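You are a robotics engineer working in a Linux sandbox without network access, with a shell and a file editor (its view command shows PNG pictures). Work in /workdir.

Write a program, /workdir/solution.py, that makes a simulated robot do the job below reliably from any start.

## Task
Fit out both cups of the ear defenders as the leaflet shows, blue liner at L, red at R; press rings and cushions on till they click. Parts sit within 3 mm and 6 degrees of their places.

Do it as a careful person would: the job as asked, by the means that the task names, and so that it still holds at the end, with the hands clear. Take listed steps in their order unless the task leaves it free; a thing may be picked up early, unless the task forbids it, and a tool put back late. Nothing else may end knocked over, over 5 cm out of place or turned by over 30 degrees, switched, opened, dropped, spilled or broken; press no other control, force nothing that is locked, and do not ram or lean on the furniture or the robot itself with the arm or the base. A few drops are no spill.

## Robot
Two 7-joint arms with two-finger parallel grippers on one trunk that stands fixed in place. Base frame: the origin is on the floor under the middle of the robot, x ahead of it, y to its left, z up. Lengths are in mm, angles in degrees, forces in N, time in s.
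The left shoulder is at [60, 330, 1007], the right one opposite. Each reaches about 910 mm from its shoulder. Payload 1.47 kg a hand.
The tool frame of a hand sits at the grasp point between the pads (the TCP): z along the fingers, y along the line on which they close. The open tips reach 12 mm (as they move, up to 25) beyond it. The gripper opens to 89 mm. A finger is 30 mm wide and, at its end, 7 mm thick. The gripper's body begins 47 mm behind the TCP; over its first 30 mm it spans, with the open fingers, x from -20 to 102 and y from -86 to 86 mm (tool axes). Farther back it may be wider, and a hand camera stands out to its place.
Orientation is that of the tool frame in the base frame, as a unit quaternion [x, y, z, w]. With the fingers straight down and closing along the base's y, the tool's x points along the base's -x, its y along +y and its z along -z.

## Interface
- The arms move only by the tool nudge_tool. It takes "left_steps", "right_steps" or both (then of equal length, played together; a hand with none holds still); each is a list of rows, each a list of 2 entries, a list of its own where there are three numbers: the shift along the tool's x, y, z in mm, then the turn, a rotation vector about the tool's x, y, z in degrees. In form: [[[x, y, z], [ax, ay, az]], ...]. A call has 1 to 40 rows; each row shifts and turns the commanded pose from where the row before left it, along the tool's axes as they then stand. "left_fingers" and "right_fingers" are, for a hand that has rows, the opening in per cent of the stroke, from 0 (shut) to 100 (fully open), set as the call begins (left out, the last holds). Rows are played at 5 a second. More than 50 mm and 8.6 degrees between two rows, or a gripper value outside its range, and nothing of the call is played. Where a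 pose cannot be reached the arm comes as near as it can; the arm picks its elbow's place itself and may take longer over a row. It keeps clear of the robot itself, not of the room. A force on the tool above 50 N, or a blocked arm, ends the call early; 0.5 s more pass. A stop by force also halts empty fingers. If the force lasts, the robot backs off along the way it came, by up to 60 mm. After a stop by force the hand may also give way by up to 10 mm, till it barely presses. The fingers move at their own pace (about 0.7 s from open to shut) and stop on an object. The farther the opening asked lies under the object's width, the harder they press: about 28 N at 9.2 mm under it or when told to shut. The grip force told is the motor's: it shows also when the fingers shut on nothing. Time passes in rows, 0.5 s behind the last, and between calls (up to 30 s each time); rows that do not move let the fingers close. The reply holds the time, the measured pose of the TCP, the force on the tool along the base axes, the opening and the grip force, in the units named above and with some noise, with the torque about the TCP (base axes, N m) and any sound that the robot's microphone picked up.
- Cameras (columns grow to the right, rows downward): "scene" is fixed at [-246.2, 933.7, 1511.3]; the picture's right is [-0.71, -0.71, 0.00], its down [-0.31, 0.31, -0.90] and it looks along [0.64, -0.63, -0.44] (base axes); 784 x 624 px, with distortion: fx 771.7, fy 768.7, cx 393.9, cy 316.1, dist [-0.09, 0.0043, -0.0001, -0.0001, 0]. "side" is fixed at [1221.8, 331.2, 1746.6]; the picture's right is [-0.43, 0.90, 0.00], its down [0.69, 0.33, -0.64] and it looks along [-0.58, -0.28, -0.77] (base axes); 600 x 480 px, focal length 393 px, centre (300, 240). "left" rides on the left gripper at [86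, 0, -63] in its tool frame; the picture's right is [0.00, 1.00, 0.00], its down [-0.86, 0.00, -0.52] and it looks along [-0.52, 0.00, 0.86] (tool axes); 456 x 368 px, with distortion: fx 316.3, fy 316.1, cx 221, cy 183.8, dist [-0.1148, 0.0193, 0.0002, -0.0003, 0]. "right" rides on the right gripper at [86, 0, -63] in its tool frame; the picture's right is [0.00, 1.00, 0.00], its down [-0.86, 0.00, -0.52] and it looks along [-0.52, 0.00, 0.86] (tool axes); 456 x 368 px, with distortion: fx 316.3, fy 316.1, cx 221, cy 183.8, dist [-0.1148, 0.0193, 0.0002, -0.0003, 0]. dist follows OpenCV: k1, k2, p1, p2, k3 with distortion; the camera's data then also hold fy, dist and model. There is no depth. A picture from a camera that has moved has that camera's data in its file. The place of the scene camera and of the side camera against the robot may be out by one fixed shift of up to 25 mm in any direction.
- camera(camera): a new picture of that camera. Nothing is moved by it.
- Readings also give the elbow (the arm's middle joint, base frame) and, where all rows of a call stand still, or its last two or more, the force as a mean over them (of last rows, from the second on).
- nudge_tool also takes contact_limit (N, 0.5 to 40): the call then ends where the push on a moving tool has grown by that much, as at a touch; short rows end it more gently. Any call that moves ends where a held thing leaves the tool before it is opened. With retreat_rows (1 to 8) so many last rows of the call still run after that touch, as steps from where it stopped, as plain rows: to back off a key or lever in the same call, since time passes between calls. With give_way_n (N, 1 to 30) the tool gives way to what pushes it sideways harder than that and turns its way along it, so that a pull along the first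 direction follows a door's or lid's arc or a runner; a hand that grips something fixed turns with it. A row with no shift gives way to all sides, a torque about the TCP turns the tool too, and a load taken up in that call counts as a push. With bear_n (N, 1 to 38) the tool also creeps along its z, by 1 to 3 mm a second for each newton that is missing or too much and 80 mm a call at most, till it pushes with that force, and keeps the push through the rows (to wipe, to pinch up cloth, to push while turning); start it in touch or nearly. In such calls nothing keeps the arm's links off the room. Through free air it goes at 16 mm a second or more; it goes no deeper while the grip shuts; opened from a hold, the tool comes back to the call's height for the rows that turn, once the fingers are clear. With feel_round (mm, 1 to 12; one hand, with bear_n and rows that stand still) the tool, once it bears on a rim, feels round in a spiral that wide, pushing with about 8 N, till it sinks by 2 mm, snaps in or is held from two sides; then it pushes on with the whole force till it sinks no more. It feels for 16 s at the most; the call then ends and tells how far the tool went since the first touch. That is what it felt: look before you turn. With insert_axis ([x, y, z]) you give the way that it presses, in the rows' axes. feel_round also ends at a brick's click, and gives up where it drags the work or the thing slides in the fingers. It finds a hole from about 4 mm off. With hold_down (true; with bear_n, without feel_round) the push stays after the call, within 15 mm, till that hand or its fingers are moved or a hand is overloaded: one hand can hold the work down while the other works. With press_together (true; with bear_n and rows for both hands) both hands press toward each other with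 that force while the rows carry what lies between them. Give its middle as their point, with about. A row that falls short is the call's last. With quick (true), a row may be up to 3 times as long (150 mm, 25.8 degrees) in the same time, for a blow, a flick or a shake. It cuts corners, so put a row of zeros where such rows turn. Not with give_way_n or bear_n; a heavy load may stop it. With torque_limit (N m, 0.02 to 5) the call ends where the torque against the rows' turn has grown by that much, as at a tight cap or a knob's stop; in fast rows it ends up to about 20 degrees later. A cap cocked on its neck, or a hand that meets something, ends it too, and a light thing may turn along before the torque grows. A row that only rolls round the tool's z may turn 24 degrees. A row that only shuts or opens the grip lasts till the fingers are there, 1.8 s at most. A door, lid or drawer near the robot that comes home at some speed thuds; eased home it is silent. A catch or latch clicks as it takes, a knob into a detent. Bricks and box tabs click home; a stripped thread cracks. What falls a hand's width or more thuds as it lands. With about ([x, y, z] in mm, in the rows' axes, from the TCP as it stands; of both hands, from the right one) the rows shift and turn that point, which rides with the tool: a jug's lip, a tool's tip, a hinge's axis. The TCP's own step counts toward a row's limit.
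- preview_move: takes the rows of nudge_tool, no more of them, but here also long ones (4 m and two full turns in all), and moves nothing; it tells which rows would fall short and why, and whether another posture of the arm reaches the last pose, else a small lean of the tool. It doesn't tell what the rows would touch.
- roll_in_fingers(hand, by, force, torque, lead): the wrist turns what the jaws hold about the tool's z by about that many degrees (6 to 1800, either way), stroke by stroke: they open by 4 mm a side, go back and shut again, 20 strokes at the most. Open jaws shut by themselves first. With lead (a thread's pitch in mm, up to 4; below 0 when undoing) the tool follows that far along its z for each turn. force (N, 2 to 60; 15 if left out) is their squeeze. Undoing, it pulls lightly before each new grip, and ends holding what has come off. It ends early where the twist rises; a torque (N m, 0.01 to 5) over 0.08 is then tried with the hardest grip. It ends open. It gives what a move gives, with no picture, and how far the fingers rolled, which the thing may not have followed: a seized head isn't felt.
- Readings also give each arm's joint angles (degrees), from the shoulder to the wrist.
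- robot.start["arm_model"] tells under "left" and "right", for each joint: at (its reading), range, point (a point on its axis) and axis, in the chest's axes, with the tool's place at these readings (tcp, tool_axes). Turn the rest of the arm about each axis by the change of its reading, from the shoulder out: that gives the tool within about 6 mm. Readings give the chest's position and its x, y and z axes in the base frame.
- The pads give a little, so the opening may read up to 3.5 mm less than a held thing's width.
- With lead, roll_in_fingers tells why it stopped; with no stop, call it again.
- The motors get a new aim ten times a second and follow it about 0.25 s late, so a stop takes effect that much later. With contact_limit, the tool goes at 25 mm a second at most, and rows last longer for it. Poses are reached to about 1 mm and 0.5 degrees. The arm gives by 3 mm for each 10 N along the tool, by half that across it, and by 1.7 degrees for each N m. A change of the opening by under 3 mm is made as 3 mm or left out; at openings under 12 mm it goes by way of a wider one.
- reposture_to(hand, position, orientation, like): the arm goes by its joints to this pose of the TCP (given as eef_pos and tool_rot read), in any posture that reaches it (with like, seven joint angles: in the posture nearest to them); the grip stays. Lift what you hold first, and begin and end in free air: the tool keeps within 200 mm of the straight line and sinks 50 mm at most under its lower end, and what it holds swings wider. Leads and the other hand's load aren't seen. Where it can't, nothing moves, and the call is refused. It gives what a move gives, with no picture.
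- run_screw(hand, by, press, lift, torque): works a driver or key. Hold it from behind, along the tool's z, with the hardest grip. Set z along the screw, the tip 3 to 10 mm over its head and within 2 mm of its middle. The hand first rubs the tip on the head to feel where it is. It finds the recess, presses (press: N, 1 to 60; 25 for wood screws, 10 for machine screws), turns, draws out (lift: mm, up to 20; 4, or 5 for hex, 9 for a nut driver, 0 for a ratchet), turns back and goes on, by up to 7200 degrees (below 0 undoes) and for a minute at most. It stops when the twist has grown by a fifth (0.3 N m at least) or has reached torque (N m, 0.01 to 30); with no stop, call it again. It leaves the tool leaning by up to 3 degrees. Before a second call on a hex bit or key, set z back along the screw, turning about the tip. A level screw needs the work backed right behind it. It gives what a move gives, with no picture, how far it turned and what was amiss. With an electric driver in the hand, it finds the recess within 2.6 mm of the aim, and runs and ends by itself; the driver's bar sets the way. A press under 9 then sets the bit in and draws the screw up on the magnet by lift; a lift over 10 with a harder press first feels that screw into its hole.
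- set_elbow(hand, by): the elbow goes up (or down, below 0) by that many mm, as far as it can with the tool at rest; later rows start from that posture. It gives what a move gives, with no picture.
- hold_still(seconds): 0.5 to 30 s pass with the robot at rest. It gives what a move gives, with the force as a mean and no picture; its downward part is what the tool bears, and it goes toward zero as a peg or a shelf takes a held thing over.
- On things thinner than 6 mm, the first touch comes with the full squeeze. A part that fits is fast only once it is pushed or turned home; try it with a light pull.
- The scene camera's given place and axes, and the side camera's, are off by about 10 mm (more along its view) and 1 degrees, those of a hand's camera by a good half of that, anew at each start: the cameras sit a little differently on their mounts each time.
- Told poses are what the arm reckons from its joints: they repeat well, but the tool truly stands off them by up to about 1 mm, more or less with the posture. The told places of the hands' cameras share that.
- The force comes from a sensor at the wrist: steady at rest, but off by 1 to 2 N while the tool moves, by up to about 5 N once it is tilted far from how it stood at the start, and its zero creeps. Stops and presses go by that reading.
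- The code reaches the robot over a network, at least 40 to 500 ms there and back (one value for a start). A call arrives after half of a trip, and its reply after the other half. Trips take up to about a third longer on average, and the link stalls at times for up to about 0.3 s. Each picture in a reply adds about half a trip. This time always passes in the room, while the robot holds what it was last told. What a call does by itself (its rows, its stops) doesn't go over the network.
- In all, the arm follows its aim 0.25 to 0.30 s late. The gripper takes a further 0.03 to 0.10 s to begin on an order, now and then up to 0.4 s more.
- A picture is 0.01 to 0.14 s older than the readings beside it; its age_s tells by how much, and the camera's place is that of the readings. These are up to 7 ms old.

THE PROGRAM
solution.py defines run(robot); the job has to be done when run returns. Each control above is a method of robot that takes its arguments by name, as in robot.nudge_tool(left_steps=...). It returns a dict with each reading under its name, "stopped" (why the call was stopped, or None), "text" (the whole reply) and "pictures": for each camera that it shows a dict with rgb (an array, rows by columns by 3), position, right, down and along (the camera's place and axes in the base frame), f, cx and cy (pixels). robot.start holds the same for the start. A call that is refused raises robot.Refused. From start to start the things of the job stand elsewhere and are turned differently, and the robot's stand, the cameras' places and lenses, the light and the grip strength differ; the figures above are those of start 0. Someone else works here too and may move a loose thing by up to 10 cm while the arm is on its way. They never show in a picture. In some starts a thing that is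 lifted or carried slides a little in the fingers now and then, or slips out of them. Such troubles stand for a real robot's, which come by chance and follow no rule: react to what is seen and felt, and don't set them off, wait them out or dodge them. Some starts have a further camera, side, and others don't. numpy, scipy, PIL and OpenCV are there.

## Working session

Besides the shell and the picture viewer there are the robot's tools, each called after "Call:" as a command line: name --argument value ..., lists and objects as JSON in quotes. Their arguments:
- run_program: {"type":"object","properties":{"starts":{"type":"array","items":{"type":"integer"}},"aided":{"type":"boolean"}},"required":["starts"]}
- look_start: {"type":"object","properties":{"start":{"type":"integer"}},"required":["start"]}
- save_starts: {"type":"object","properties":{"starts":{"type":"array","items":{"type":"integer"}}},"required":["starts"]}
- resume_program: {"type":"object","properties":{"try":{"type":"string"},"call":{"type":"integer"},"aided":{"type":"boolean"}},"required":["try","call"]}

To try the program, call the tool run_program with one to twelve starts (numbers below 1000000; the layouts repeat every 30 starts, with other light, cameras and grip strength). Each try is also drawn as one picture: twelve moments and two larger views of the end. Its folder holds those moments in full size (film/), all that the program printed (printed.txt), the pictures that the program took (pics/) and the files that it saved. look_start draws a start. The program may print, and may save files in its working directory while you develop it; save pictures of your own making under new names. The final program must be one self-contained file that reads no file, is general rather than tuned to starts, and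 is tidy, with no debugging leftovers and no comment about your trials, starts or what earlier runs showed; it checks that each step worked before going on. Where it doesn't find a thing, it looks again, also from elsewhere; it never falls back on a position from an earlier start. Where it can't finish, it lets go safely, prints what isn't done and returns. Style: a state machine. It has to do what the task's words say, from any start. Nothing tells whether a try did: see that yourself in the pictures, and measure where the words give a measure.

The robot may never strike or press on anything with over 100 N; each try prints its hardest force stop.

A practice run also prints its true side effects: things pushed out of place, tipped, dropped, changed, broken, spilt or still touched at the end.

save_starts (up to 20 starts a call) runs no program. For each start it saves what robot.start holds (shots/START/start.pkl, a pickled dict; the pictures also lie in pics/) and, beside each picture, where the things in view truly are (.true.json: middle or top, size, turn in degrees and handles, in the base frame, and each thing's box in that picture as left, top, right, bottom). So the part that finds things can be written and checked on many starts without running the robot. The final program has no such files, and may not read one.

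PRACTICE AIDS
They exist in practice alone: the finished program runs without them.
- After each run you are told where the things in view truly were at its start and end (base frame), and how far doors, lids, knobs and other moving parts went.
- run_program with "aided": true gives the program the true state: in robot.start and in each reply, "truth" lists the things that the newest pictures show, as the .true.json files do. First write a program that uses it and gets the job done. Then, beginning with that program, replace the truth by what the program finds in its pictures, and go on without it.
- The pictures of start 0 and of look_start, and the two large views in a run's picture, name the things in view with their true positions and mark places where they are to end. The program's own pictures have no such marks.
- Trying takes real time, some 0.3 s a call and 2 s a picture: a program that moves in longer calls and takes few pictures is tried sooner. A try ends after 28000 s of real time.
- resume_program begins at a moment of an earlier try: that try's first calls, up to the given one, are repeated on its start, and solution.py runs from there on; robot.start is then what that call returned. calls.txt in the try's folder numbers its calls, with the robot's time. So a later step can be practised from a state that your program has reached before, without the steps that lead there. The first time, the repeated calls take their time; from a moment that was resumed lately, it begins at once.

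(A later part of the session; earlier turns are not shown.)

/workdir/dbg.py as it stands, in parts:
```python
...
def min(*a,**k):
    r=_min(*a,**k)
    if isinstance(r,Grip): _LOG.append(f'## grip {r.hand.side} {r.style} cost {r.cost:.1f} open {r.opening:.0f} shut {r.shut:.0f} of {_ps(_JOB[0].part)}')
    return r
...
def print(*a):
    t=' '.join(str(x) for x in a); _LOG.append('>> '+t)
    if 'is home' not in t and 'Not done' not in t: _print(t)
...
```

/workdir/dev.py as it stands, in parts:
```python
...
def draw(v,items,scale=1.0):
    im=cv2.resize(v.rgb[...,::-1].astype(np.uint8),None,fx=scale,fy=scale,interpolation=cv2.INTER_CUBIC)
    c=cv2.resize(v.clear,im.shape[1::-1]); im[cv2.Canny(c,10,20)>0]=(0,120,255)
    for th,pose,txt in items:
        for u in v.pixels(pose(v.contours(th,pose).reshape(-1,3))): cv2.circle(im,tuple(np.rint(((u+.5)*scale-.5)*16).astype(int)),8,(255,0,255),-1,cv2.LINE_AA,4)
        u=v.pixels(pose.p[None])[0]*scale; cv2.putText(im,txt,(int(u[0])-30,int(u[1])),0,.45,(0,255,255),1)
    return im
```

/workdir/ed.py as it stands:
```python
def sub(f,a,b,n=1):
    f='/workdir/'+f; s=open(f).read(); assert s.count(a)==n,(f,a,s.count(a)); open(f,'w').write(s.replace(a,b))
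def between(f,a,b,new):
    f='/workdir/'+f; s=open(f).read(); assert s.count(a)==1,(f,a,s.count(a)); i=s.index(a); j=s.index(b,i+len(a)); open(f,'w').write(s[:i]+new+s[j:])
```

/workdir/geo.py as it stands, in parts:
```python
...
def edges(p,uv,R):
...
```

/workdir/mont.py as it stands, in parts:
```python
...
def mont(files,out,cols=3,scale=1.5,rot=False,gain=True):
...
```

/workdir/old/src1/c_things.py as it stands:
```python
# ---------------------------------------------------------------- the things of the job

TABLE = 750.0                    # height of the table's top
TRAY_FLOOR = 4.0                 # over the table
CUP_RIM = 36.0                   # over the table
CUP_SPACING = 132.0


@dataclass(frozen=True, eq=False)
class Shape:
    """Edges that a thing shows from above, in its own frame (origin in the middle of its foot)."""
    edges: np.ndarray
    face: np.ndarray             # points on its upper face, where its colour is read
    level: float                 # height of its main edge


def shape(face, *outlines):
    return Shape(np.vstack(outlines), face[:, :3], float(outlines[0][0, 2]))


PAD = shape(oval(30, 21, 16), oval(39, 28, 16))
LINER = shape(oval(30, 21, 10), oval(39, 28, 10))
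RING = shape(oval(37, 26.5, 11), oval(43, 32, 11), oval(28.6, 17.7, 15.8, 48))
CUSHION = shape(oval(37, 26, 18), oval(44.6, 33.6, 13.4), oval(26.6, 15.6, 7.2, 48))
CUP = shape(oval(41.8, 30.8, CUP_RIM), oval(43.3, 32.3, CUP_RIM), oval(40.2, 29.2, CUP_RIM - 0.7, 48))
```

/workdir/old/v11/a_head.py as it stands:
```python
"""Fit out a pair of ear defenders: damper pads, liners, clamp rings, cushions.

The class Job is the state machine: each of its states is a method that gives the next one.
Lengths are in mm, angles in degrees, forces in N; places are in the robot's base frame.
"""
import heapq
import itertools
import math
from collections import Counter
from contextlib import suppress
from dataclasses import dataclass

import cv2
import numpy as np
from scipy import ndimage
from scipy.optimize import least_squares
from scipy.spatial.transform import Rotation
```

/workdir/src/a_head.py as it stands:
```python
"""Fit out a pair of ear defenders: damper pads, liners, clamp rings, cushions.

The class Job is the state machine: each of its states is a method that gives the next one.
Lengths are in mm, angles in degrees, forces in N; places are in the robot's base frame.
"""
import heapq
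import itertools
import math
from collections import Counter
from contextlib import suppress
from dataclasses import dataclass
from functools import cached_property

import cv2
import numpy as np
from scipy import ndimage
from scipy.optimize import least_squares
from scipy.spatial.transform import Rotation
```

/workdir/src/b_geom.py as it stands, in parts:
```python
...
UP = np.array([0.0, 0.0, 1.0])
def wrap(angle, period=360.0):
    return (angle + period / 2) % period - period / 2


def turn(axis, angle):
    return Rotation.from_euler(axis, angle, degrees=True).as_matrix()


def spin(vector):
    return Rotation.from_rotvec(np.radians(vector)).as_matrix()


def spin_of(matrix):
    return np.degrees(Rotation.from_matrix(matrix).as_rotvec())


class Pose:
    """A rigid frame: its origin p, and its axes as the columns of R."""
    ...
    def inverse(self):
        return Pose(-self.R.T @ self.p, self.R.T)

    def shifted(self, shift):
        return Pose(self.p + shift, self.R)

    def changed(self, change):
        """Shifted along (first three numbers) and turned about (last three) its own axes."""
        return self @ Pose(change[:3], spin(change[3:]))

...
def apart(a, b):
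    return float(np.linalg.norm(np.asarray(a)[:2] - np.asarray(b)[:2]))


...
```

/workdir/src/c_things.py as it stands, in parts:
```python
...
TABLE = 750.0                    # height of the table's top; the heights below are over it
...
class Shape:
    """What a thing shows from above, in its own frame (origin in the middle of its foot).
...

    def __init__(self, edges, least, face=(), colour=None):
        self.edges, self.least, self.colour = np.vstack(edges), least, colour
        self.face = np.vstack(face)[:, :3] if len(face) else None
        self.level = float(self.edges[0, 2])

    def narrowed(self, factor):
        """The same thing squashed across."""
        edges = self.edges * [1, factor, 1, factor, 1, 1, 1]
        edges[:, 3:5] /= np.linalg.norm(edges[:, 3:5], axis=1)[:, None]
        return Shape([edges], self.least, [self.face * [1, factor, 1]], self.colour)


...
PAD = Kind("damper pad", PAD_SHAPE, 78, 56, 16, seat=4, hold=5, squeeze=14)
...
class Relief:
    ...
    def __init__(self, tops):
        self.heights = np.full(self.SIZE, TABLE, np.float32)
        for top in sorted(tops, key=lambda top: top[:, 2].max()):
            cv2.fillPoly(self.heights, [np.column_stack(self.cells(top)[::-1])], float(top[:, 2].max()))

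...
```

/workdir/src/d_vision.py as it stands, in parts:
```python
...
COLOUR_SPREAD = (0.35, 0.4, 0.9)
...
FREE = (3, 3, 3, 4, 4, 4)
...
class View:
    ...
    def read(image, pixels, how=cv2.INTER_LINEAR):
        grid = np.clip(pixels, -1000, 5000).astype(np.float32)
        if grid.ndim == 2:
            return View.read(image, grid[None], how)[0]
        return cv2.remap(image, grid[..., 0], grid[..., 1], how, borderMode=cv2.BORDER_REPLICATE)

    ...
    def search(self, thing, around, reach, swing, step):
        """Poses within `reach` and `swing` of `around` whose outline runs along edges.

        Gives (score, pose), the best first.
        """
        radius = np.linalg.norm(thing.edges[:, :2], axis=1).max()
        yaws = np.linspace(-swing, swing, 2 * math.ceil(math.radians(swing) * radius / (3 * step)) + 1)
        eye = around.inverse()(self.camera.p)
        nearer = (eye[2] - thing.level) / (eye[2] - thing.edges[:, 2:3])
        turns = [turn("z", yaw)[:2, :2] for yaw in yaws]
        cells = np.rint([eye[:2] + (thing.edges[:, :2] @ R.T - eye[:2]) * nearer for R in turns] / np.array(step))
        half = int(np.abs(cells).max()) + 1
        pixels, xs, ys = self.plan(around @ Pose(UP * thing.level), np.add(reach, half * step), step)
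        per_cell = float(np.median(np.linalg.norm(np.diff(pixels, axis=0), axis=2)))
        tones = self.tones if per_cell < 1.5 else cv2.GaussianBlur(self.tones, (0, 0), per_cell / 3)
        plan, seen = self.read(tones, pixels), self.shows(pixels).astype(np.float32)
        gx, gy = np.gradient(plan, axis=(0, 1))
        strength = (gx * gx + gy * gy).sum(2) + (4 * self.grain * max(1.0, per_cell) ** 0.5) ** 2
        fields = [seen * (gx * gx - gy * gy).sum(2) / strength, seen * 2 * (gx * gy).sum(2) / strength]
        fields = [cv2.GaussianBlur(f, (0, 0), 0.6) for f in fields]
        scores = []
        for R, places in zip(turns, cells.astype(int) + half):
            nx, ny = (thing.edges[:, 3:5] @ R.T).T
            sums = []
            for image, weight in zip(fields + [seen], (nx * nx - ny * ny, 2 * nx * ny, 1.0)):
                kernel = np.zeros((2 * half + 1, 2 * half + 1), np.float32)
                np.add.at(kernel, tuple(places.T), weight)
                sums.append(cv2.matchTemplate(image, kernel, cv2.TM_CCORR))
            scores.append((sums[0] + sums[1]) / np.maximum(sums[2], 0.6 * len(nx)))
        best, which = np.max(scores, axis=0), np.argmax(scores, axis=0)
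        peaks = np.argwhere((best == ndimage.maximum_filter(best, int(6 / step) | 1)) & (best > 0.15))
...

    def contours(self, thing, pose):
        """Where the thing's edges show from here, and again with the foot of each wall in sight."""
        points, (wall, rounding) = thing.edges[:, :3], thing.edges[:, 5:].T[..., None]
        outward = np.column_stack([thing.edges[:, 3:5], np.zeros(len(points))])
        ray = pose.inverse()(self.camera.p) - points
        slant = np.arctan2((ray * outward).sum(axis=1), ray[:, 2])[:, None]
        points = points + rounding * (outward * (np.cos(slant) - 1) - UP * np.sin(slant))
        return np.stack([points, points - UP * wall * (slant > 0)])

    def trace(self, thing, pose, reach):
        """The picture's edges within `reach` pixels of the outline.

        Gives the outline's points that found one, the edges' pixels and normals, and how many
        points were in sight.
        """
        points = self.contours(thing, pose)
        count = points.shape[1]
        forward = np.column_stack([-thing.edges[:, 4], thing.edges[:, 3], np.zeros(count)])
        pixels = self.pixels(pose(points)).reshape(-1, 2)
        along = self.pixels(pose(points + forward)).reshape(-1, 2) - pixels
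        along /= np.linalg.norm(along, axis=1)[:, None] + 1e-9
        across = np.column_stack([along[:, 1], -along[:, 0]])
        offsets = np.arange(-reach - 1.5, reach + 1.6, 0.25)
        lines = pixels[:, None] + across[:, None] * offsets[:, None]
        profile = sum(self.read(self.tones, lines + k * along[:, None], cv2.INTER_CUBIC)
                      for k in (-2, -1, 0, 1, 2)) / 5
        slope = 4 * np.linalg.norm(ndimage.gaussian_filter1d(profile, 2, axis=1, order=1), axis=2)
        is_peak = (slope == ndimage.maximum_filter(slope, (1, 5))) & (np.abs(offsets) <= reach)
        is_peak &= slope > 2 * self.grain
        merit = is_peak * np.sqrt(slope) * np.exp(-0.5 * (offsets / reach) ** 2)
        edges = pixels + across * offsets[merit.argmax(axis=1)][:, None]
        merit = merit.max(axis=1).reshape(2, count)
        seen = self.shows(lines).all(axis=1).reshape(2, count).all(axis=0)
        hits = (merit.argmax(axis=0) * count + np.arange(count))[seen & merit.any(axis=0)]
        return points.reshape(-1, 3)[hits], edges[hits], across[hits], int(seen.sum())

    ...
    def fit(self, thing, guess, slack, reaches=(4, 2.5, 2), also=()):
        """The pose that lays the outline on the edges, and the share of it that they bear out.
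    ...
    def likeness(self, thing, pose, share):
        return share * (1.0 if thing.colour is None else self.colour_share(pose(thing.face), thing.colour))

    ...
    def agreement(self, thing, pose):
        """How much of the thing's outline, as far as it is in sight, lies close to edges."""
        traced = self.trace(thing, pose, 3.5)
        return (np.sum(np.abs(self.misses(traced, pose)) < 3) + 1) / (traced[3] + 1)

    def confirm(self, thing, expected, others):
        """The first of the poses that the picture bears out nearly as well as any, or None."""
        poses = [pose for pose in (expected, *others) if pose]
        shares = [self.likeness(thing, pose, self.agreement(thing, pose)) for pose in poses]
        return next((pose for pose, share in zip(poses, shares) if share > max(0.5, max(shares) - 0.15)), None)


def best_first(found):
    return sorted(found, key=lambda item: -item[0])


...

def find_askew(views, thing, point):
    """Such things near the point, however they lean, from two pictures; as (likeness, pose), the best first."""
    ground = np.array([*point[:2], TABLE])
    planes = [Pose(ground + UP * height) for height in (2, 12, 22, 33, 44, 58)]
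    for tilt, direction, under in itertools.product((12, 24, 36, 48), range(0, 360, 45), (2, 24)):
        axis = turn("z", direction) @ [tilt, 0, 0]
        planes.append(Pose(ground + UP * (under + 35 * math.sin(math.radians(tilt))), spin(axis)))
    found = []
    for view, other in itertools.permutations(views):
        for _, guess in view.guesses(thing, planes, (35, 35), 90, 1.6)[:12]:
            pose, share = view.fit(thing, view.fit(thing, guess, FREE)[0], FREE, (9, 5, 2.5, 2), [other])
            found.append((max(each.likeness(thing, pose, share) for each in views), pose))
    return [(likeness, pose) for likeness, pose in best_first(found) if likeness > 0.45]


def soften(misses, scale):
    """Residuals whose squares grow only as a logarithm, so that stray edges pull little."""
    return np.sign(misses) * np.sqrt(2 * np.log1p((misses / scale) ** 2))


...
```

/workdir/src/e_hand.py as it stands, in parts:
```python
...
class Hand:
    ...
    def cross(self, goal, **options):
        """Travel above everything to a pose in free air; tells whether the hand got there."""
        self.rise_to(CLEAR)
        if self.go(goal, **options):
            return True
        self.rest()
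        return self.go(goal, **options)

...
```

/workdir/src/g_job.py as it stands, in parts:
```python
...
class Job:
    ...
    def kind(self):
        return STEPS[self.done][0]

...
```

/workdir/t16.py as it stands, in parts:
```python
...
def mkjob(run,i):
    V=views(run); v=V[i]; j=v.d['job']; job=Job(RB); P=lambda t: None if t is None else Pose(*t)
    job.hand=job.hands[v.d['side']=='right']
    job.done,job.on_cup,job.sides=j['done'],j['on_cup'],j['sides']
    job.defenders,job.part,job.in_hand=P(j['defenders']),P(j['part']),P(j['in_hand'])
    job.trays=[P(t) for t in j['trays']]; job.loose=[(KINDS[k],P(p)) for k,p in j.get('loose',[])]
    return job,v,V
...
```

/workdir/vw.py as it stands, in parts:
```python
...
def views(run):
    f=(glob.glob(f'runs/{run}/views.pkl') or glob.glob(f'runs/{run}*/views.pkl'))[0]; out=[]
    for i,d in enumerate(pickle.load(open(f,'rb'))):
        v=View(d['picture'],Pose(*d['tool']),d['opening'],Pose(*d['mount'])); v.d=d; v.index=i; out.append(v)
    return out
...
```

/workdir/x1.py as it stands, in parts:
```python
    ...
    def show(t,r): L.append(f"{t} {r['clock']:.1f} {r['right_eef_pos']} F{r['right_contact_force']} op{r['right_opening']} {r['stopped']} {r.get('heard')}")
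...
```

View /workdir/view/a.png

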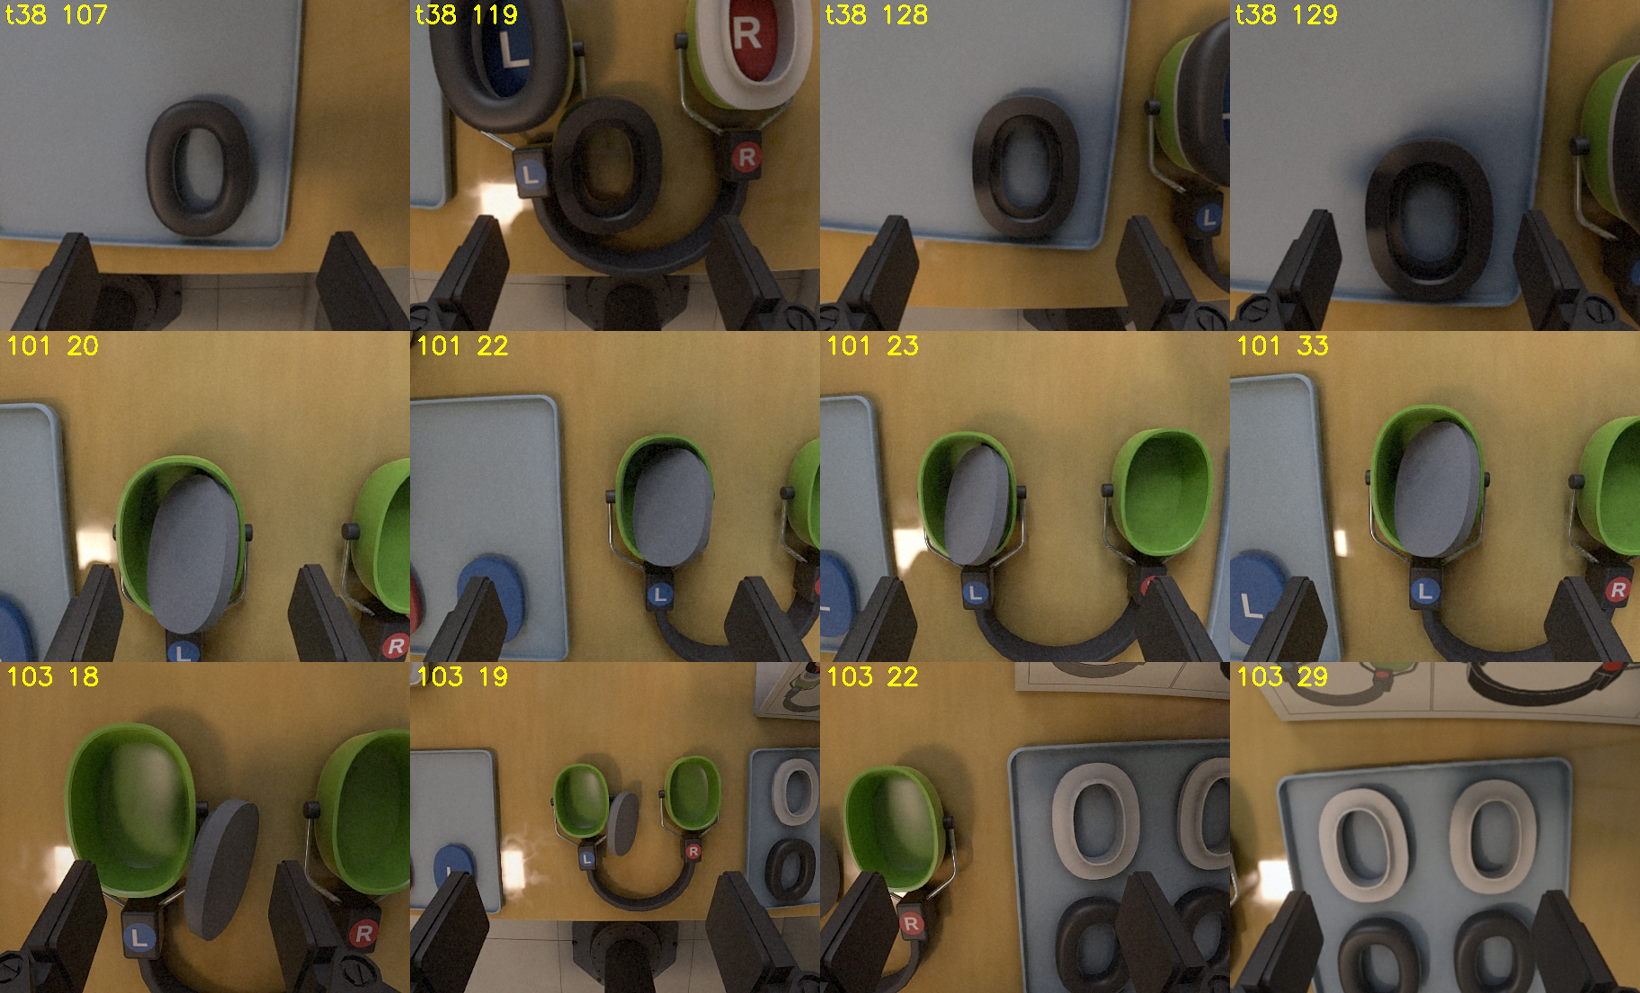

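```bash
cd /workdir; cat > t17.py <<'EOF'
from t16 import *
def truthof(v,pt,kind):
    T=[x for x in v.d['truth'] if x['name'][-3:]==kind.name[-3:] and apart(x['centre'],pt)<60]
    return ' '.join(f"{x['centre']} y{wrap(x['yaw']+90,180):.0f} t{x['tilt']}" for x in T)
CASES=[('016_start101',22),('016_start101',25),('016_start101',31),('016_start103',22,(693,-146)),('016_start103',29,(708,-253)),('016_start103',34,(616,-271)),('016_start103',42,(604,-264)),('016_start38',22),('016_start38',70),('016_start38',84),('016_start38',120)]
if __name__=='__main__':
  for c in CASES:
    job,v,V=mkjob(c[0],c[1]); a,b=V[c[1]],V[c[1]+1]
    mid=sum(w.camera((0,0,195)) for w in (a,b))/2
    t=time.time(); r=find_askew([a,b],job.kind.shape,mid)
    print(c[:2],job.kind.name,'%.1fs'%(time.time()-t),' | '.join(f"{l:.2f} {p((0,0,job.kind.height/2))} y{wrap(p.yaw,180):.0f} t{p.tilt:.0f}" for l,p in r[:2]),'TRUE',truthof(a,mid,job.kind))
EOF
python3 - <<'EOF'
from ed import *
between('src/d_vision.py',"def find_askew(views","def soften(",'''def find_askew(views, thing, point):
    """Such things near the point, however they lean, from two pictures; as (likeness, pose), the best first."""
    ground = np.array([*point[:2], TABLE])
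    planes = [Pose(ground + UP * height) for height in (2, 12, 22, 33, 44, 58)]
    for tilt, direction, under in itertools.product((15, 30, 43, 55, 66), range(0, 360, 30), (0, 22)):
        axis = turn("z", direction) @ [tilt, 0, 0]
        planes.append(Pose(ground + UP * (under + 30 * math.sin(math.radians(tilt))), spin(axis)))
    found = []
    for view, other in itertools.permutations(views):
        guesses = [pose for _, pose in view.guesses(thing, planes, (45, 45), 90, 1.6)[:150]]
        for _, guess in best_first([view.match(other, thing, pose) for pose in guesses])[:10]:
            pose, share = view.fit(thing, guess, FREE, (6, 4, 2.5, 2), [other])
            found.append((max(each.likeness(thing, pose, share) for each in views), pose))
    return best_first(found)


''')
sub('src/d_vision.py','''    def confirm(self''','''    def match(self, other, thing, pose):
        """Slide a guess along the line of sight to where another view bears it out best: (agreement, pose)."""
        sight = (pose.p - self.camera.p) / np.linalg.norm(pose.p - self.camera.p)
        poses = [pose.shifted(sight * shift) for shift in (-16, -8, 0, 8, 16)]
        return best_first([(self.agreement(thing, pose) * other.agreement(thing, pose), pose) for pose in poses])[0]

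    def confirm(self''')
EOF
python3 t17.py
```

```text
('016_start101', 22) damper pad 9.3s 0.63 [669.7 112.8 795.8] y5 t25 | 0.62 [669.1 109.8 793.1] y2 t32 TRUE [662.0, 108.0, 780.0] y18 t52
('016_start101', 25) damper pad 9.4s 0.69 [664.9 113.8 783.6] y-4 t26 | 0.64 [665.  111.4 787.9] y2 t17 TRUE [662.0, 108.0, 780.0] y18 t52
('016_start101', 31) damper pad 9.4s 0.70 [665.8 114.5 783.2] y-4 t25 | 0.65 [665.9 112.1 787.8] y-1 t17 TRUE [664.0, 108.0, 780.0] y16 t52
('016_start103', 22) damper pad 9.6s 0.61 [ 691.3 -165.4  778.4] y-74 t67 | 0.56 [ 696.2 -173.6  763.6] y-5 t34 TRUE 
('016_start103', 29) damper pad 9.6s 0.65 [ 701.8 -264.7  774.7] y49 t66 | 0.57 [ 702.6 -273.5  750.7] y-10 t33 TRUE 
('016_start103', 34) damper pad 9.6s 0.44 [ 597.6 -272.   778.1] y8 t17 | 0.44 [ 597.5 -271.7  776.8] y4 t12 TRUE 
('016_start103', 42) damper pad 8.9s 0.45 [ 583.7 -276.8  767.2] y-16 t16 | 0.45 [ 597.1 -269.2  780.6] y4 t29 TRUE 
('016_start38', 22) damper pad 9.1s 0.96 [696.7 222.  766.7] y-3 t11 | 0.96 [696.7 222.1 766.7] y-3 t11 TRUE [695.0, 222.0, 767.0] y-3 t9
('016_start38', 70) clamp ring 26.4s 0.97 [ 673.7 -159.6  766.5] y-3 t8 | 0.97 [ 673.7 -159.6  766.6] y-3 t8 TRUE [673.0, -160.0, 765.0] y-4 t8
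('016_start38', 84) clamp ring 26.3s 0.88 [605.2 -15.5 789.2] y5 t8 | 0.88 [605.2 -15.5 789.2] y5 t8 TRUE [605.0, -15.0, 789.0] y5 t9
('016_start38', 120) cushion 26.2s 0.62 [599.3  68.6 771.1] y1 t11 | 0.62 [599.3  68.6 771.1] y1 t11 TRUE [598.0, 69.0, 768.0] y4 t165
```

```bash
cd /workdir; python3 - <<'EOF'
from t17 import *
job,v,V=mkjob('016_start101',22); a,b=V[22],V[23]; th=PAD.shape
res=[]
for d in range(0,360,20):
  for yaw in range(-30,31,10):
    R=spin(turn('z',d)@[52,0,0])@turn('z',yaw); g=Pose(np.array([662,108,780])-R[:,2]*8,R)
    p,s=a.fit(th,g,FREE,(6,4,2.5,2),[b]); res.append((s,p,d,yaw))
res=best_first(res)
for s,p,d,y in res[:5]: print('%.2f'%s,p((0,0,8)),p.tilt,p.R[:,2]*10,d,y,[w.likeness(th,p,1) for w in (a,b)],[w.agreement(th,p) for w in (a,b)])
r=find_askew([a,b],th,np.array([668,114,775]))
ims=[draw(w,[(th,p,'')],3)[230:830,(500 if w is a else 250):][:,:520] for p in (res[0][1],r[0][1]) for w in (a,b)]
mont(ims,'view/a.png',4,.8)
EOF
```

```text
0.92 [662.4 107.4 780.8] 51.210245494805754 [3.4 7.  6.3] 160 -10 [0.8888888888888888, 0.9166666666666666] [np.float64(1.0), np.float64(1.0)]
0.91 [662.4 107.5 780.6] 51.23258861580535 [3.4 7.  6.3] 140 10 [0.9027777777777778, 0.9166666666666666] [np.float64(0.9863013698630136), np.float64(1.0)]
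0.91 [662.4 107.5 780.6] 51.265433241706106 [3.4 7.  6.3] 140 20 [0.9027777777777778, 0.9166666666666666] [np.float64(1.0), np.float64(1.0)]
0.91 [662.4 107.4 780.7] 51.14959398625311 [3.4 7.  6.3] 160 0 [0.9027777777777778, 0.9166666666666666] [np.float64(1.0), np.float64(1.0)]
0.90 [662.4 107.4 780.6] 51.11674967591395 [3.4 7.  6.3] 160 10 [0.8888888888888888, 0.9166666666666666] [np.float64(1.0), np.float64(1.0)]
```

View /workdir/view/a.png

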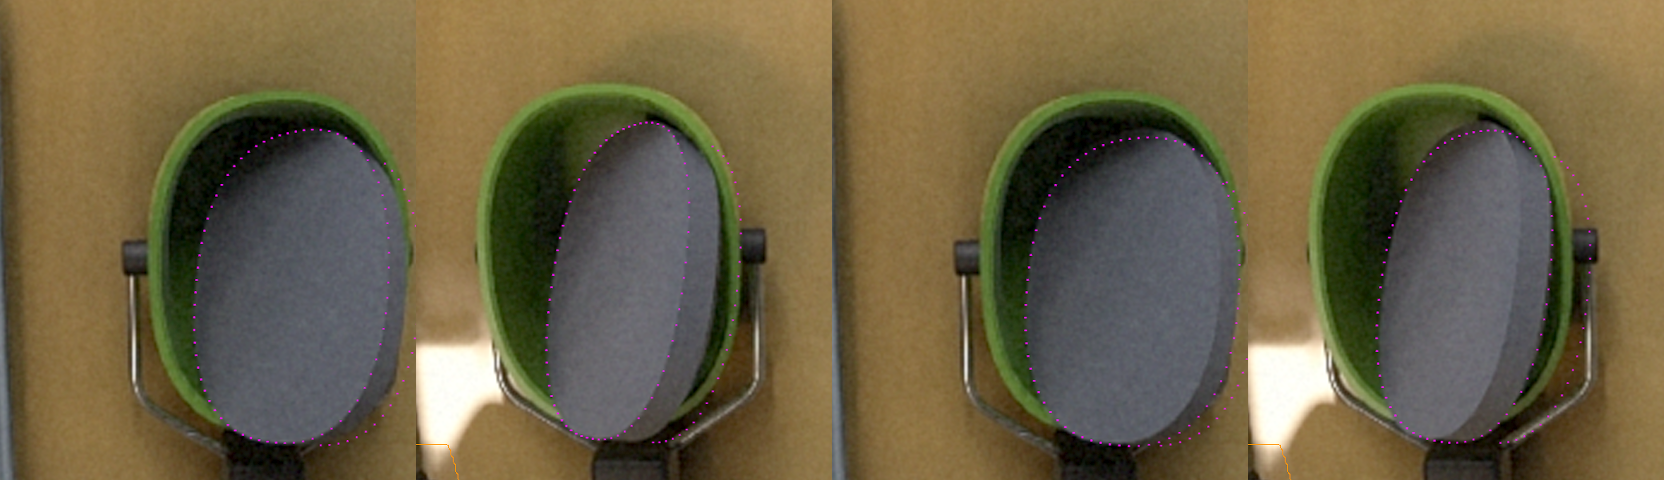

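```bash
cd /workdir; python3 - <<'EOF'
from ed import *
f='src/d_vision.py'
sub(f,'''        eye = around.inverse()(self.camera.p)
        nearer = (eye[2] - thing.level) / (eye[2] - thing.edges[:, 2:3])
        turns = [turn("z", yaw)[:2, :2] for yaw in yaws]
        cells = np.rint([eye[:2] + (thing.edges[:, :2] @ R.T - eye[:2]) * nearer for R in turns] / np.array(step))
''','''        turns = [turn("z", yaw) for yaw in yaws]
        # Of a thing that leans, the foot of a wall shows better than its top.
        points = np.array([(self.contours(thing, around @ Pose(R=R))[1] if around.tilt > 10 else thing.edges[:, :3])
                           @ R.T for R in turns])
        eye = around.inverse()(self.camera.p)
        cells = np.rint((eye + (points - eye) * (eye[2] - thing.level) / (eye[2] - points[..., 2:]))[..., :2] / step)
''')
sub(f,"nx, ny = (thing.edges[:, 3:5] @ R.T).T","nx, ny = R[:2, :2] @ thing.edges[:, 3:5].T")
between(f,"def find_askew(views","def soften(",'''def find_askew(views, thing, point):
    """Such things near the point, however they lean, from two pictures; as (likeness, pose), the best first."""
    ground = np.array([*point[:2], TABLE])
    planes = [Pose(ground + UP * height) for height in (2, 12, 22, 33, 44, 58)]
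    for tilt, direction, under in itertools.product((15, 30, 45, 60), range(0, 360, 30), (0, 20)):
        axis = turn("z", direction) @ [tilt, 0, 0]
        planes.append(Pose(ground + UP * (under + 25 * math.sin(math.radians(tilt))), spin(axis)))
    found = []
    for view, other in itertools.permutations(views):
        for _, guess in view.guesses(thing, planes, (45, 45), 90, 2.0)[:20]:
            pose, share = view.fit(thing, view.match(other, thing, guess), FREE, (6, 4, 2.5, 2), [other])
            found.append((max(each.likeness(thing, pose, share) for each in views), pose))
    return best_first(found)


''')
between(f,"    def match(self","    def confirm(self",'''    def match(self, other, thing, guess):
        """The guess, slid along the line of sight to where another view bears it out best."""
        sight = (guess.p - self.camera.p) / np.linalg.norm(guess.p - self.camera.p)
        return max((guess.shifted(sight * shift) for shift in (0, -8, 8, -16, 16)),
                   key=lambda pose: self.agreement(thing, pose) * other.agreement(thing, pose))

''')
EOF
python3 t17.py
```

```text
('016_start101', 22) damper pad 10.8s 0.64 [669.1 114.5 792.6] y-2 t33 | 0.61 [668.5 110.4 792.4] y-0 t41 TRUE [662.0, 108.0, 780.0] y18 t52
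('016_start101', 25) damper pad 10.5s 0.65 [669.3 114.7 792.9] y-2 t34 | 0.60 [669.3 110.5 792.8] y-1 t42 TRUE [662.0, 108.0, 780.0] y18 t52
('016_start101', 31) damper pad 10.5s 0.66 [670.5 115.4 792.9] y-4 t32 | 0.66 [664.2 109.7 791.6] y3 t41 TRUE [664.0, 108.0, 780.0] y16 t52
('016_start103', 22) damper pad 10.2s 0.56 [ 687.2 -179.1  758.5] y17 t36 | 0.55 [ 687.2 -174.8  736.4] y27 t41 TRUE 
('016_start103', 29) damper pad 11.1s 0.60 [ 692.8 -273.6  756. ] y4 t46 | 0.59 [ 703.6 -261.3  778. ] y-11 t35 TRUE 
('016_start103', 34) damper pad 10.3s 0.50 [ 597.  -270.2  779.3] y2 t22 | 0.47 [ 597.2 -269.7  780.2] y1 t27 TRUE 
('016_start103', 42) damper pad 10.0s 0.51 [ 594.3 -269.3  780.1] y1 t28 | 0.49 [ 601.5 -265.7  789.3] y-7 t44 TRUE 
('016_start38', 22) damper pad 9.9s 0.96 [696.7 222.  766.7] y-3 t11 | 0.95 [696.7 222.1 766.7] y-3 t11 TRUE [695.0, 222.0, 767.0] y-3 t9
('016_start38', 70) clamp ring 12.7s 0.97 [ 673.7 -159.6  766.6] y-3 t8 | 0.97 [ 673.7 -159.6  766.6] y-3 t8 TRUE [673.0, -160.0, 765.0] y-4 t8
('016_start38', 84) clamp ring 12.3s 0.89 [605.2 -15.5 789.2] y5 t8 | 0.88 [605.2 -15.5 789.2] y5 t8 TRUE [605.0, -15.0, 789.0] y5 t9
('016_start38', 120) cushion 12.7s 0.65 [599.3  68.7 771.1] y2 t11 | 0.62 [599.3  68.6 771.2] y1 t11 TRUE [598.0, 69.0, 768.0] y4 t165
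```

```bash
cd /workdir; python3 - <<'EOF'
from t17 import *
job,v,V=mkjob('016_start101',22); a,b=V[22],V[23]; th=PAD.shape
R=spin(turn('z',160)@[52,0,0])@turn('z',-10); T,s=a.fit(th,Pose(np.array([662,108,780])-R[:,2]*8,R),FREE,(6,4,2.5,2),[b])
print(T.p,T.tilt,s)
ground=np.array([668,114,750.])
planes = [Pose(ground + UP * height) for height in (2, 12, 22, 33, 44, 58)]
for tilt, direction, under in itertools.product((15, 30, 45, 60), range(0, 360, 30), (0, 20)):
    planes.append(Pose(ground + UP * (under + 25 * math.sin(math.radians(tilt))), spin(turn("z", direction) @ [tilt, 0, 0])))
def ang(p): return min(np.linalg.norm(spin_of(T.R.T@p.R@turn('z',k))) for k in (0,180))
for w,o in ((a,b),(b,a)):
    G=w.guesses(th,planes,(45,45),90,2.0); print(len(G),'top %.2f 20th %.2f'%(G[0][0],G[19][0]))
    n=0
    for i,(s,p) in enumerate(G):
        if ang(p)<25 and apart(p.p,T.p)<15 and n<6:
            n+=1; m=w.match(o,th,p); q,sh=w.fit(th,m,FREE,(6,4,2.5,2),[o]); print('  ',i,'%.2f'%s,p.p-T.p,'ang %.0f'%ang(p),m.p-T.p,'-> %.2f ang %.0f'%(sh,ang(q)))
    print('exact plane',[(round(s,2),round(ang(p))) for s,p in w.search(th,T,(20,20),90,2.0)[:2]])
EOF
```

```text
[659.7 101.8 775.8] 51.210245494805754 0.9166666666666666
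1072 top 0.63 20th 0.57
   12 0.59 [6.6 8.7 9. ] ang 22 [6.6 8.7 9. ] -> 0.82 ang 25
   21 0.57 [10.3  9.4 14.8] ang 23 [10.3  9.4 14.8] -> 0.67 ang 25
   35 0.54 [ 8.5 10.6 13.1] ang 9 [10.2 12.2 20.8] -> 0.61 ang 10
   44 0.52 [ 8.7 10.9 17.4] ang 25 [10.4 12.6 25. ] -> 0.51 ang 29
   74 0.47 [-0.7  2.  -5.6] ang 24 [1.1 3.7 2. ] -> 0.74 ang 23
   99 0.44 [ 5.6  6.4 -1.8] ang 9 [7.2 8.1 5.9] -> 0.59 ang 15
exact plane [(0.58, 8), (0.49, 33)]
1205 top 0.62 20th 0.49
   71 0.38 [ 3.6 -4.   8.2] ang 13 [-0.1 -2.3 -7.3] -> 0.65 ang 15
   95 0.36 [-0.5 -1.6 -3.8] ang 24 [ -2.4  -0.8 -11.5] -> 0.60 ang 19
   137 0.34 [-1.1  7.4 -8.2] ang 24 [ 0.8  6.2 -0.5] -> 0.62 ang 28
   162 0.33 [8.3 3.7 0.4] ang 23 [11.4  1.5 15.9] -> 0.53 ang 26
   196 0.31 [-1.3 11.  -9.9] ang 24 [ 0.6  9.7 -2.2] -> 0.50 ang 19
   205 0.31 [ 1.9  7.  -0.3] ang 7 [3.7 5.7 7.3] -> 0.59 ang 9
exact plane [(0.57, 0), (0.34, 65)]
```

```bash
cd /workdir; python3 - <<'EOF'
from ed import *
f='src/d_vision.py'
sub(f,'''        # Of a thing that leans, the foot of a wall shows better than its top.
        points = np.array([(self.contours(thing, around @ Pose(R=R))[1] if around.tilt > 10 else thing.edges[:, :3])
                           @ R.T for R in turns])
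''','''        points = np.array([(self.contours(thing, around @ Pose(R=R))[1] if thing.leans else thing.edges[:, :3]) @ R.T
                           for R in turns])
''')
sub('src/c_things.py','''    def __init__(self, edges, least, face=(), colour=None):
        self.edges, self.least, self.colour = np.vstack(edges), least, colour
''','''    def __init__(self, edges, least, face=(), colour=None, leans=False):
        self.edges, self.least, self.colour, self.leans = np.vstack(edges), least, colour, leans
''')
sub('src/c_things.py','''    def narrowed(self''','''    def leaning(self):
        """The same thing askew, when both the top and the foot of its walls have to show."""
        tops = self.edges[self.edges[:, 5] > 0] * [1, 1, 1, 1, 1, 0, 1]
        return Shape([self.edges, tops], self.least, [self.face], self.colour, leans=True)

    def narrowed(self''')
sub(f,'''        return np.stack([points, points - UP * wall * (slant > 0)])''','''        feet = points - UP * wall * (slant > 0)
        return np.stack([feet if thing.leans else points, feet])''')
between(f,"def find_askew(views","def soften(",'''def find_askew(views, thing, point):
    """Such things near the point, however they lean, from two pictures; as (likeness, pose), the best first."""
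    def fitted(guess):
        pose, share = views[0].fit(thing, guess, FREE, (7, 4, 2.5, 2), views[1:])
        return max(view.likeness(thing, pose, share) for view in views), pose

    thing, ground = thing.leaning(), np.array([*point[:2], TABLE])
    planes = [Pose(ground + UP * height) for height in (2, 12, 22, 33, 44, 58)]
    for tilt, direction, under in itertools.product((15, 30, 45, 60), range(0, 360, 30), (0, 20)):
        axis = turn("z", direction) @ [tilt, 0, 0]
        planes.append(Pose(ground + UP * (under + 25 * math.sin(math.radians(tilt))), spin(axis)))
    found = [fitted(view.match(other, thing, guess)) for view, other in itertools.permutations(views)
             for _, guess in view.guesses(thing, planes, (45, 45), 90, 2.0)[:12]]
    jolts = np.vstack([np.eye(6), -np.eye(6)]) * (5, 5, 8, 14, 14, 12)
    for _ in range(3):
        found += [fitted(best_first(found)[0][1].changed(jolt)) for jolt in jolts if found]
    return best_first(found)


''')
EOF
python3 t17.py
```

```text
('016_start101', 22) damper pad 11.9s 0.57 [668.9 110.  792.9] y1 t31 | 0.56 [669.1 114.6 792.6] y-2 t33 TRUE [662.0, 108.0, 780.0] y18 t52
('016_start101', 25) damper pad 11.7s 0.54 [666.9 113.3 788.8] y2 t18 | 0.54 [669.1 111.4 795. ] y5 t42 TRUE [662.0, 108.0, 780.0] y18 t52
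('016_start101', 31) damper pad 11.7s 0.66 [665.6 114.2 782.6] y-4 t24 | 0.64 [666.1 114.7 784.4] y2 t24 TRUE [664.0, 108.0, 780.0] y16 t52
('016_start103', 22) damper pad 11.4s 0.51 [ 693.  -169.1  781.7] y8 t15 | 0.51 [ 693.  -169.1  781.7] y8 t15 TRUE 
('016_start103', 29) damper pad 12.4s 0.53 [ 702.4 -261.6  778. ] y-8 t33 | 0.53 [ 702.3 -261.7  777.6] y-8 t32 TRUE 
('016_start103', 34) damper pad 12.4s 0.44 [ 598.5 -274.7  783.7] y18 t28 | 0.42 [ 597.6 -269.7  779.8] y0 t27 TRUE 
('016_start103', 42) damper pad 12.1s 0.45 [ 594.4 -269.3  779.8] y0 t29 | 0.44 [ 601.5 -265.8  789.1] y-6 t45 TRUE 
('016_start38', 22) damper pad 10.7s 0.93 [696.6 222.  766.7] y-3 t9 | 0.93 [696.6 221.9 766.8] y-3 t10 TRUE [695.0, 222.0, 767.0] y-3 t9
('016_start38', 70) clamp ring 12.0s 0.97 [ 673.7 -159.6  766.6] y-3 t8 | 0.97 [ 673.7 -159.6  766.5] y-3 t8 TRUE [673.0, -160.0, 765.0] y-4 t8
('016_start38', 84) clamp ring 13.2s 0.88 [605.2 -15.5 789.2] y5 t8 | 0.88 [605.2 -15.5 789.3] y5 t8 TRUE [605.0, -15.0, 789.0] y5 t9
('016_start38', 120) cushion 13.7s 0.64 [599.3  68.6 771.1] y2 t12 | 0.61 [599.3  68.6 771.2] y1 t12 TRUE [598.0, 69.0, 768.0] y4 t165
```

```bash
cd /workdir; python3 - <<'EOF'
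from t17 import *
job,v,V=mkjob('016_start101',22); a,b=V[22],V[23]; th=PAD.shape.leaning()
R=spin(turn('z',160)@[52,0,0])@turn('z',-10); T,s=a.fit(th,Pose(np.array([662,108,780])-R[:,2]*8,R),FREE,(6,4,2.5,2),[b])
print(T.p,T.tilt,s)
def ang(p): return min(np.linalg.norm(spin_of(T.R.T@p.R@turn('z',k))) for k in (0,180))
rng=np.random.default_rng(0)
for reaches,slack in (((7,4,2.5,2),FREE),((14,10,7,4,2.5,2),FREE),((14,10,7,4,2.5,2),(6,6,8,12,12,12)),((20,14,14,10,7,4,2.5,2),(6,6,8,12,12,12))):
  out=[]
  t=time.time()
  for sc in (.5,1,2):
    ok=0
    for k in range(20):
        q,sh=a.fit(th,T.changed(rng.normal(size=6)*sc*np.array([3,3,4,7,7,7])),slack,reaches,[b]); ok+=ang(q)<5
    out.append(ok)
  print(reaches,slack,out,'%.2f'%((time.time()-t)/60))
ground=np.array([668,114,750.])
planes = [Pose(ground + UP * height) for height in (2, 12, 22, 33, 44, 58)]
for tilt, direction, under in itertools.product((15, 30, 45, 60), range(0, 360, 30), (0, 20)):
    planes.append(Pose(ground + UP * (under + 25 * math.sin(math.radians(tilt))), spin(turn("z", direction) @ [tilt, 0, 0])))
for w,o in ((a,b),(b,a)):
    G=w.guesses(th,planes,(45,45),90,2.0); print(len(G),'top %.2f 20th %.2f'%(G[0][0],G[19][0]))
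    print([(i,round(s,2),round(ang(p)),round(p.p[2]-T.p[2])) for i,(s,p) in enumerate(G) if ang(p)<25 and apart(p.p,T.p)<15][:6])
    print('exact plane',[(round(s,2),round(ang(p))) for s,p in w.search(th,T,(20,20),90,2.0)[:2]])
EOF
```

```text
[659.8 101.8 775.7] 51.34422181841688 0.8298611111111112
(7, 4, 2.5, 2) (3, 3, 3, 4, 4, 4) [np.int64(17), np.int64(6), np.int64(0)] 0.06
(14, 10, 7, 4, 2.5, 2) (3, 3, 3, 4, 4, 4) [np.int64(9), np.int64(14), np.int64(1)] 0.10
(14, 10, 7, 4, 2.5, 2) (6, 6, 8, 12, 12, 12) [np.int64(11), np.int64(9), np.int64(4)] 0.10
(20, 14, 14, 10, 7, 4, 2.5, 2) (6, 6, 8, 12, 12, 12) [np.int64(2), np.int64(6), np.int64(0)] 0.16
981 top 0.61 20th 0.55
[(4, 0.59, 22, 9), (32, 0.52, 24, -5), (37, 0.51, 9, 14), (45, 0.49, 24, 15), (70, 0.43, 13, 5), (71, 0.42, 24, 17)]
exact plane [(0.55, 0), (0.45, 49)]
1088 top 0.54 20th 0.46
[(20, 0.46, 8, 8), (46, 0.41, 24, -4), (53, 0.39, 24, 24), (348, 0.23, 21, 0), (360, 0.23, 24, 19), (375, 0.22, 9, 33)]
exact plane [(0.54, 0), (0.44, 33)]
```

```bash
cd /workdir; python3 - <<'EOF'
from ed import *
f='src/d_vision.py'
between(f,"def find_askew(views","def soften(",'''def find_askew(views, thing, point, wanted):
    """Such a thing near the point, however it leans, from two pictures: its likeness and its pose.

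    wanted tells whether a pose may be the one that is looked for.
    """
    thing, ground = thing.leaning(), np.array([*point[:2], TABLE])
    planes = [Pose(ground + UP * height) for height in (2, 12, 22, 33, 44, 58)]
    for tilt, direction, under in itertools.product((15, 30, 45, 60), range(0, 360, 30), (0, 11, 22)):
        axis = turn("z", direction) @ [tilt, 0, 0]
        planes.append(Pose(ground + UP * (under + 22 * math.sin(math.radians(tilt))), spin(axis)))
    guesses = [[pose for _, pose in view.guesses(thing, planes, (45, 45), 90, 2.0) if wanted(pose)] for view in views]
    best = 0.0, None
    for rank, pair in zip(range(70), zip(*guesses)):
        for view, other, guess in zip(views, views[::-1], pair):
            reaches = (12, 8, 5, 2.5, 2) if rank % 2 else (7, 4, 2.5, 2)
            pose, share = view.fit(thing, view.match(other, thing, guess), FREE, reaches, [other])
            likeness = max(each.likeness(thing, pose, share) for each in views)
            if likeness > best[0] and wanted(pose):
                best = likeness, pose
        if rank > 4 and best[0] > 0.8:
            break
    return best


''')
sub('t17.py',"r=find_askew([a,b],job.kind.shape,mid)","r=[find_askew([a,b],job.kind.shape,mid,lambda p:True)]")
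EOF
python3 t17.py
```

```text
('016_start101', 22) damper pad 26.0s 0.56 [666.7 112.7 792.8] y3 t21 TRUE [662.0, 108.0, 780.0] y18 t52
('016_start101', 25) damper pad 26.4s 0.77 [662.8 107.6 781. ] y-6 t52 TRUE [662.0, 108.0, 780.0] y18 t52
('016_start101', 31) damper pad 25.1s 0.74 [663.8 108.4 781.2] y-8 t51 TRUE [664.0, 108.0, 780.0] y16 t52
('016_start103', 22) damper pad 26.1s 0.51 [ 693.  -169.1  781.6] y8 t14 TRUE 
('016_start103', 29) damper pad 24.7s 0.55 [ 701.7 -276.   752.5] y-11 t38 TRUE 
('016_start103', 34) damper pad 26.5s 0.42 [ 583.7 -277.1  766.6] y-20 t14 TRUE 
('016_start103', 42) damper pad 26.7s 0.42 [ 594.6 -269.3  779.8] y1 t28 TRUE 
('016_start38', 22) damper pad 12.7s 0.92 [696.6 221.9 766.7] y-3 t9 TRUE [695.0, 222.0, 767.0] y-3 t9
('016_start38', 70) clamp ring 14.4s 0.97 [ 673.7 -159.6  766.6] y-3 t8 TRUE [673.0, -160.0, 765.0] y-4 t8
('016_start38', 84) clamp ring 15.0s 0.88 [605.2 -15.5 789.2] y5 t8 TRUE [605.0, -15.0, 789.0] y5 t9
('016_start38', 120) cushion 28.9s 0.65 [599.3  68.6 771.2] y1 t12 TRUE [598.0, 69.0, 768.0] y4 t165
```

```bash
cd /workdir; python3 - <<'EOF'
from ed import *
f='src/d_vision.py'
sub('src/a_head.py','from scipy.optimize import least_squares','from scipy.optimize import differential_evolution, least_squares')
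sub(f,'''        points = np.array([(self.contours(thing, around @ Pose(R=R))[1] if thing.leans else thing.edges[:, :3]) @ R.T
                           for R in turns])
''','''        points = np.array([thing.edges[:, :3] @ R.T for R in turns])
''')
between(f,"    def contours(self","    def trace(",'''    def contours(self, thing, pose):
        return thing.contours(pose.inverse()(self.camera.p))

''')
sub('src/c_things.py','''    def leaning(self''','''    def contours(self, eye):
        """Where the edges show from the eye (or eyes), and again with the foot of each wall in sight."""
        points, (wall, rounding) = self.edges[:, :3], self.edges[:, 5:].T[..., None]
        outward = self.edges[:, 3:6] * [1, 1, 0]
        ray = eye[..., None, :] - points
        slant = np.arctan2((ray * outward).sum(axis=-1), ray[..., 2])[..., None]
        points = points + rounding * (outward * (np.cos(slant) - 1) - UP * np.sin(slant))
        feet = points - UP * wall * (slant > 0)
        return np.stack([feet if self.leans else points, feet])

    def leaning(self''')
between(f,"    def match(self","    def confirm(self",'''    def judge(self, thing):
        """A function that tells for many poses at once, as origins and axes, how well the picture bears them out."""
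        gy, gx = np.gradient(self.tones, axis=(0, 1))
        strength = (gx * gx + gy * gy).sum(2) + (3 * self.grain) ** 2
        field = np.dstack([(gx * gx - gy * gy).sum(2), 2 * (gx * gy).sum(2)]) / strength[..., None]
        field = (cv2.GaussianBlur(field, (0, 0), 0.8) + cv2.GaussianBlur(field, (0, 0), 3)) * (self.clear > 0)[..., None]
        alike = np.exp(-(((self.tints - thing.colour) / COLOUR_SPREAD) ** 2).sum(2)).astype(np.float32)
        sparse = Shape([thing.edges[::2]], 0, leans=True)
        forward = np.cross(UP, sparse.edges[:, 3:6] * [1, 1, 0])

        def merits(origins, axes):
            def project(points):
                return self.pixels(points @ axes.transpose(0, 2, 1) + origins[:, None])

            points = sparse.contours(np.einsum("ni,nij->nj", self.camera.p - origins, axes))[0]
            pixels = project(points)
            dx, dy = np.moveaxis(project(points + forward) - pixels, -1, 0)
            level, slanted = np.moveaxis(self.read(field, pixels), -1, 0)
            edges = (level * (dy * dy - dx * dx) - slanted * 2 * dx * dy) / (dx * dx + dy * dy + 0.1)
            return edges.mean(axis=1) * np.minimum(self.read(alike, project(thing.face[::3])).mean(axis=1), 0.6)

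        return merits

''')
between(f,"def find_askew(views","def soften(",'''def find_askew(views, thing, point, wanted):
    """Such a thing near the point, however it leans, from two pictures: its likeness and its pose.

    wanted tells whether a pose may be the one that is looked for.
    """
    thing = thing.leaning()
    judges = [view.judge(thing) for view in views]

    def frames(x):
        """Origins and axes from columns that hold the middle's place, the tilt about x and y, and the yaw."""
        axes = spin(x[3:].T * [1, 1, 0]) @ spin(x[3:].T * UP)
        return x[:3].T + [*point[:2], TABLE] - axes[..., 2] * thing.level / 2, axes

    def cost(x):
        return -sum(judge(*frames(x)) for judge in judges)

    best = 0.0, None
    for seed in range(SEEDS):
        x = differential_evolution(cost, [(-45, 45), (-45, 45), (4, 68), (-70, 70), (-70, 70), (-100, 100)], STRAT,
                                   ITER, POP, tol=0.003, mutation=MUT, recombination=0.9, seed=seed, polish=False, vectorized=True,
                                   updating="deferred").x
        guess = Pose(*(batch[0] for batch in frames(x[:, None])))
        pose, share = views[0].fit(thing, guess, FREE, also=views[1:])
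        likeness = max(view.likeness(thing, pose, share) for view in views)
        print('   %.3f %.2f'%(cost(x[:,None])[0],likeness),x)
        if likeness > best[0] and wanted(pose):
            best = likeness, pose
    return best


''')
EOF
cat > t18.py <<'EOF'
import t17,dev
from t17 import *
dev.SEEDS,dev.STRAT,dev.ITER,dev.POP,dev.MUT=eval(sys.argv[1])
for c in [CASES[i] for i in eval(sys.argv[2])]:
    job,v,V=mkjob(c[0],c[1]); a,b=V[c[1]],V[c[1]+1]
    mid=sum(w.camera((0,0,195)) for w in (a,b))/2
    t=time.time(); l,p=find_askew([a,b],job.kind.shape,mid,lambda p:True)
    print(c[:2],job.kind.name,'%.1fs'%(time.time()-t),p and f"{l:.2f} {p((0,0,job.kind.height/2))} y{wrap(p.yaw,180):.0f} t{p.tilt:.0f}",'TRUE',truthof(a,mid,job.kind))
EOF
python3 -c "import scipy; print(scipy.__version__)"; nproc; python3 t18.py "4,'rand1bin',200,30,(0.3,0.8)" "0,7,10"; python3 t18.py "6,'randtobest1bin',100,30,(0.4,0.9)" "0,7,10"
```

```text
1.16.1
2Traceback (most recent call last):
  File "/workdir/t18.py", line 7, in <module>
    t=time.time(); l,p=find_askew([a,b],job.kind.shape,mid,lambda p:True)
                       ~~~~~~~~~~^^^^^^^^^^^^^^^^^^^^^^^^^^^^^^^^^^^^^^^^
  File "<string>", line 585, in find_askew
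    return fun(*args, **kwargs)
    with DifferentialEvolutionSolver(func, bounds, args=args,
         ~~~~~~~~~~~~~~~~~~~~~~~~~~~^^^^^^^^^^^^^^^^^^^^^^^^^
                                     strategy=strategy,
                                     ^^^^^^^^^^^^^^^^^^
    ...<11 lines>...
                                     integrality=integrality,
                                     ^^^^^^^^^^^^^^^^^^^^^^^^
                                     vectorized=vectorized) as solver:
                                     ^^^^^^^^^^^^^^^^^^^^^^
    raise ValueError("Please select a valid mutation strategy")
ValueError: Please select a valid mutation strategy
Traceback (most recent call last):
  File "/workdir/t18.py", line 7, in <module>
    t=time.time(); l,p=find_askew([a,b],job.kind.shape,mid,lambda p:True)
                       ~~~~~~~~~~^^^^^^^^^^^^^^^^^^^^^^^^^^^^^^^^^^^^^^^^
  File "<string>", line 585, in find_askew
ValueError: Please select a valid mutation strategy
```

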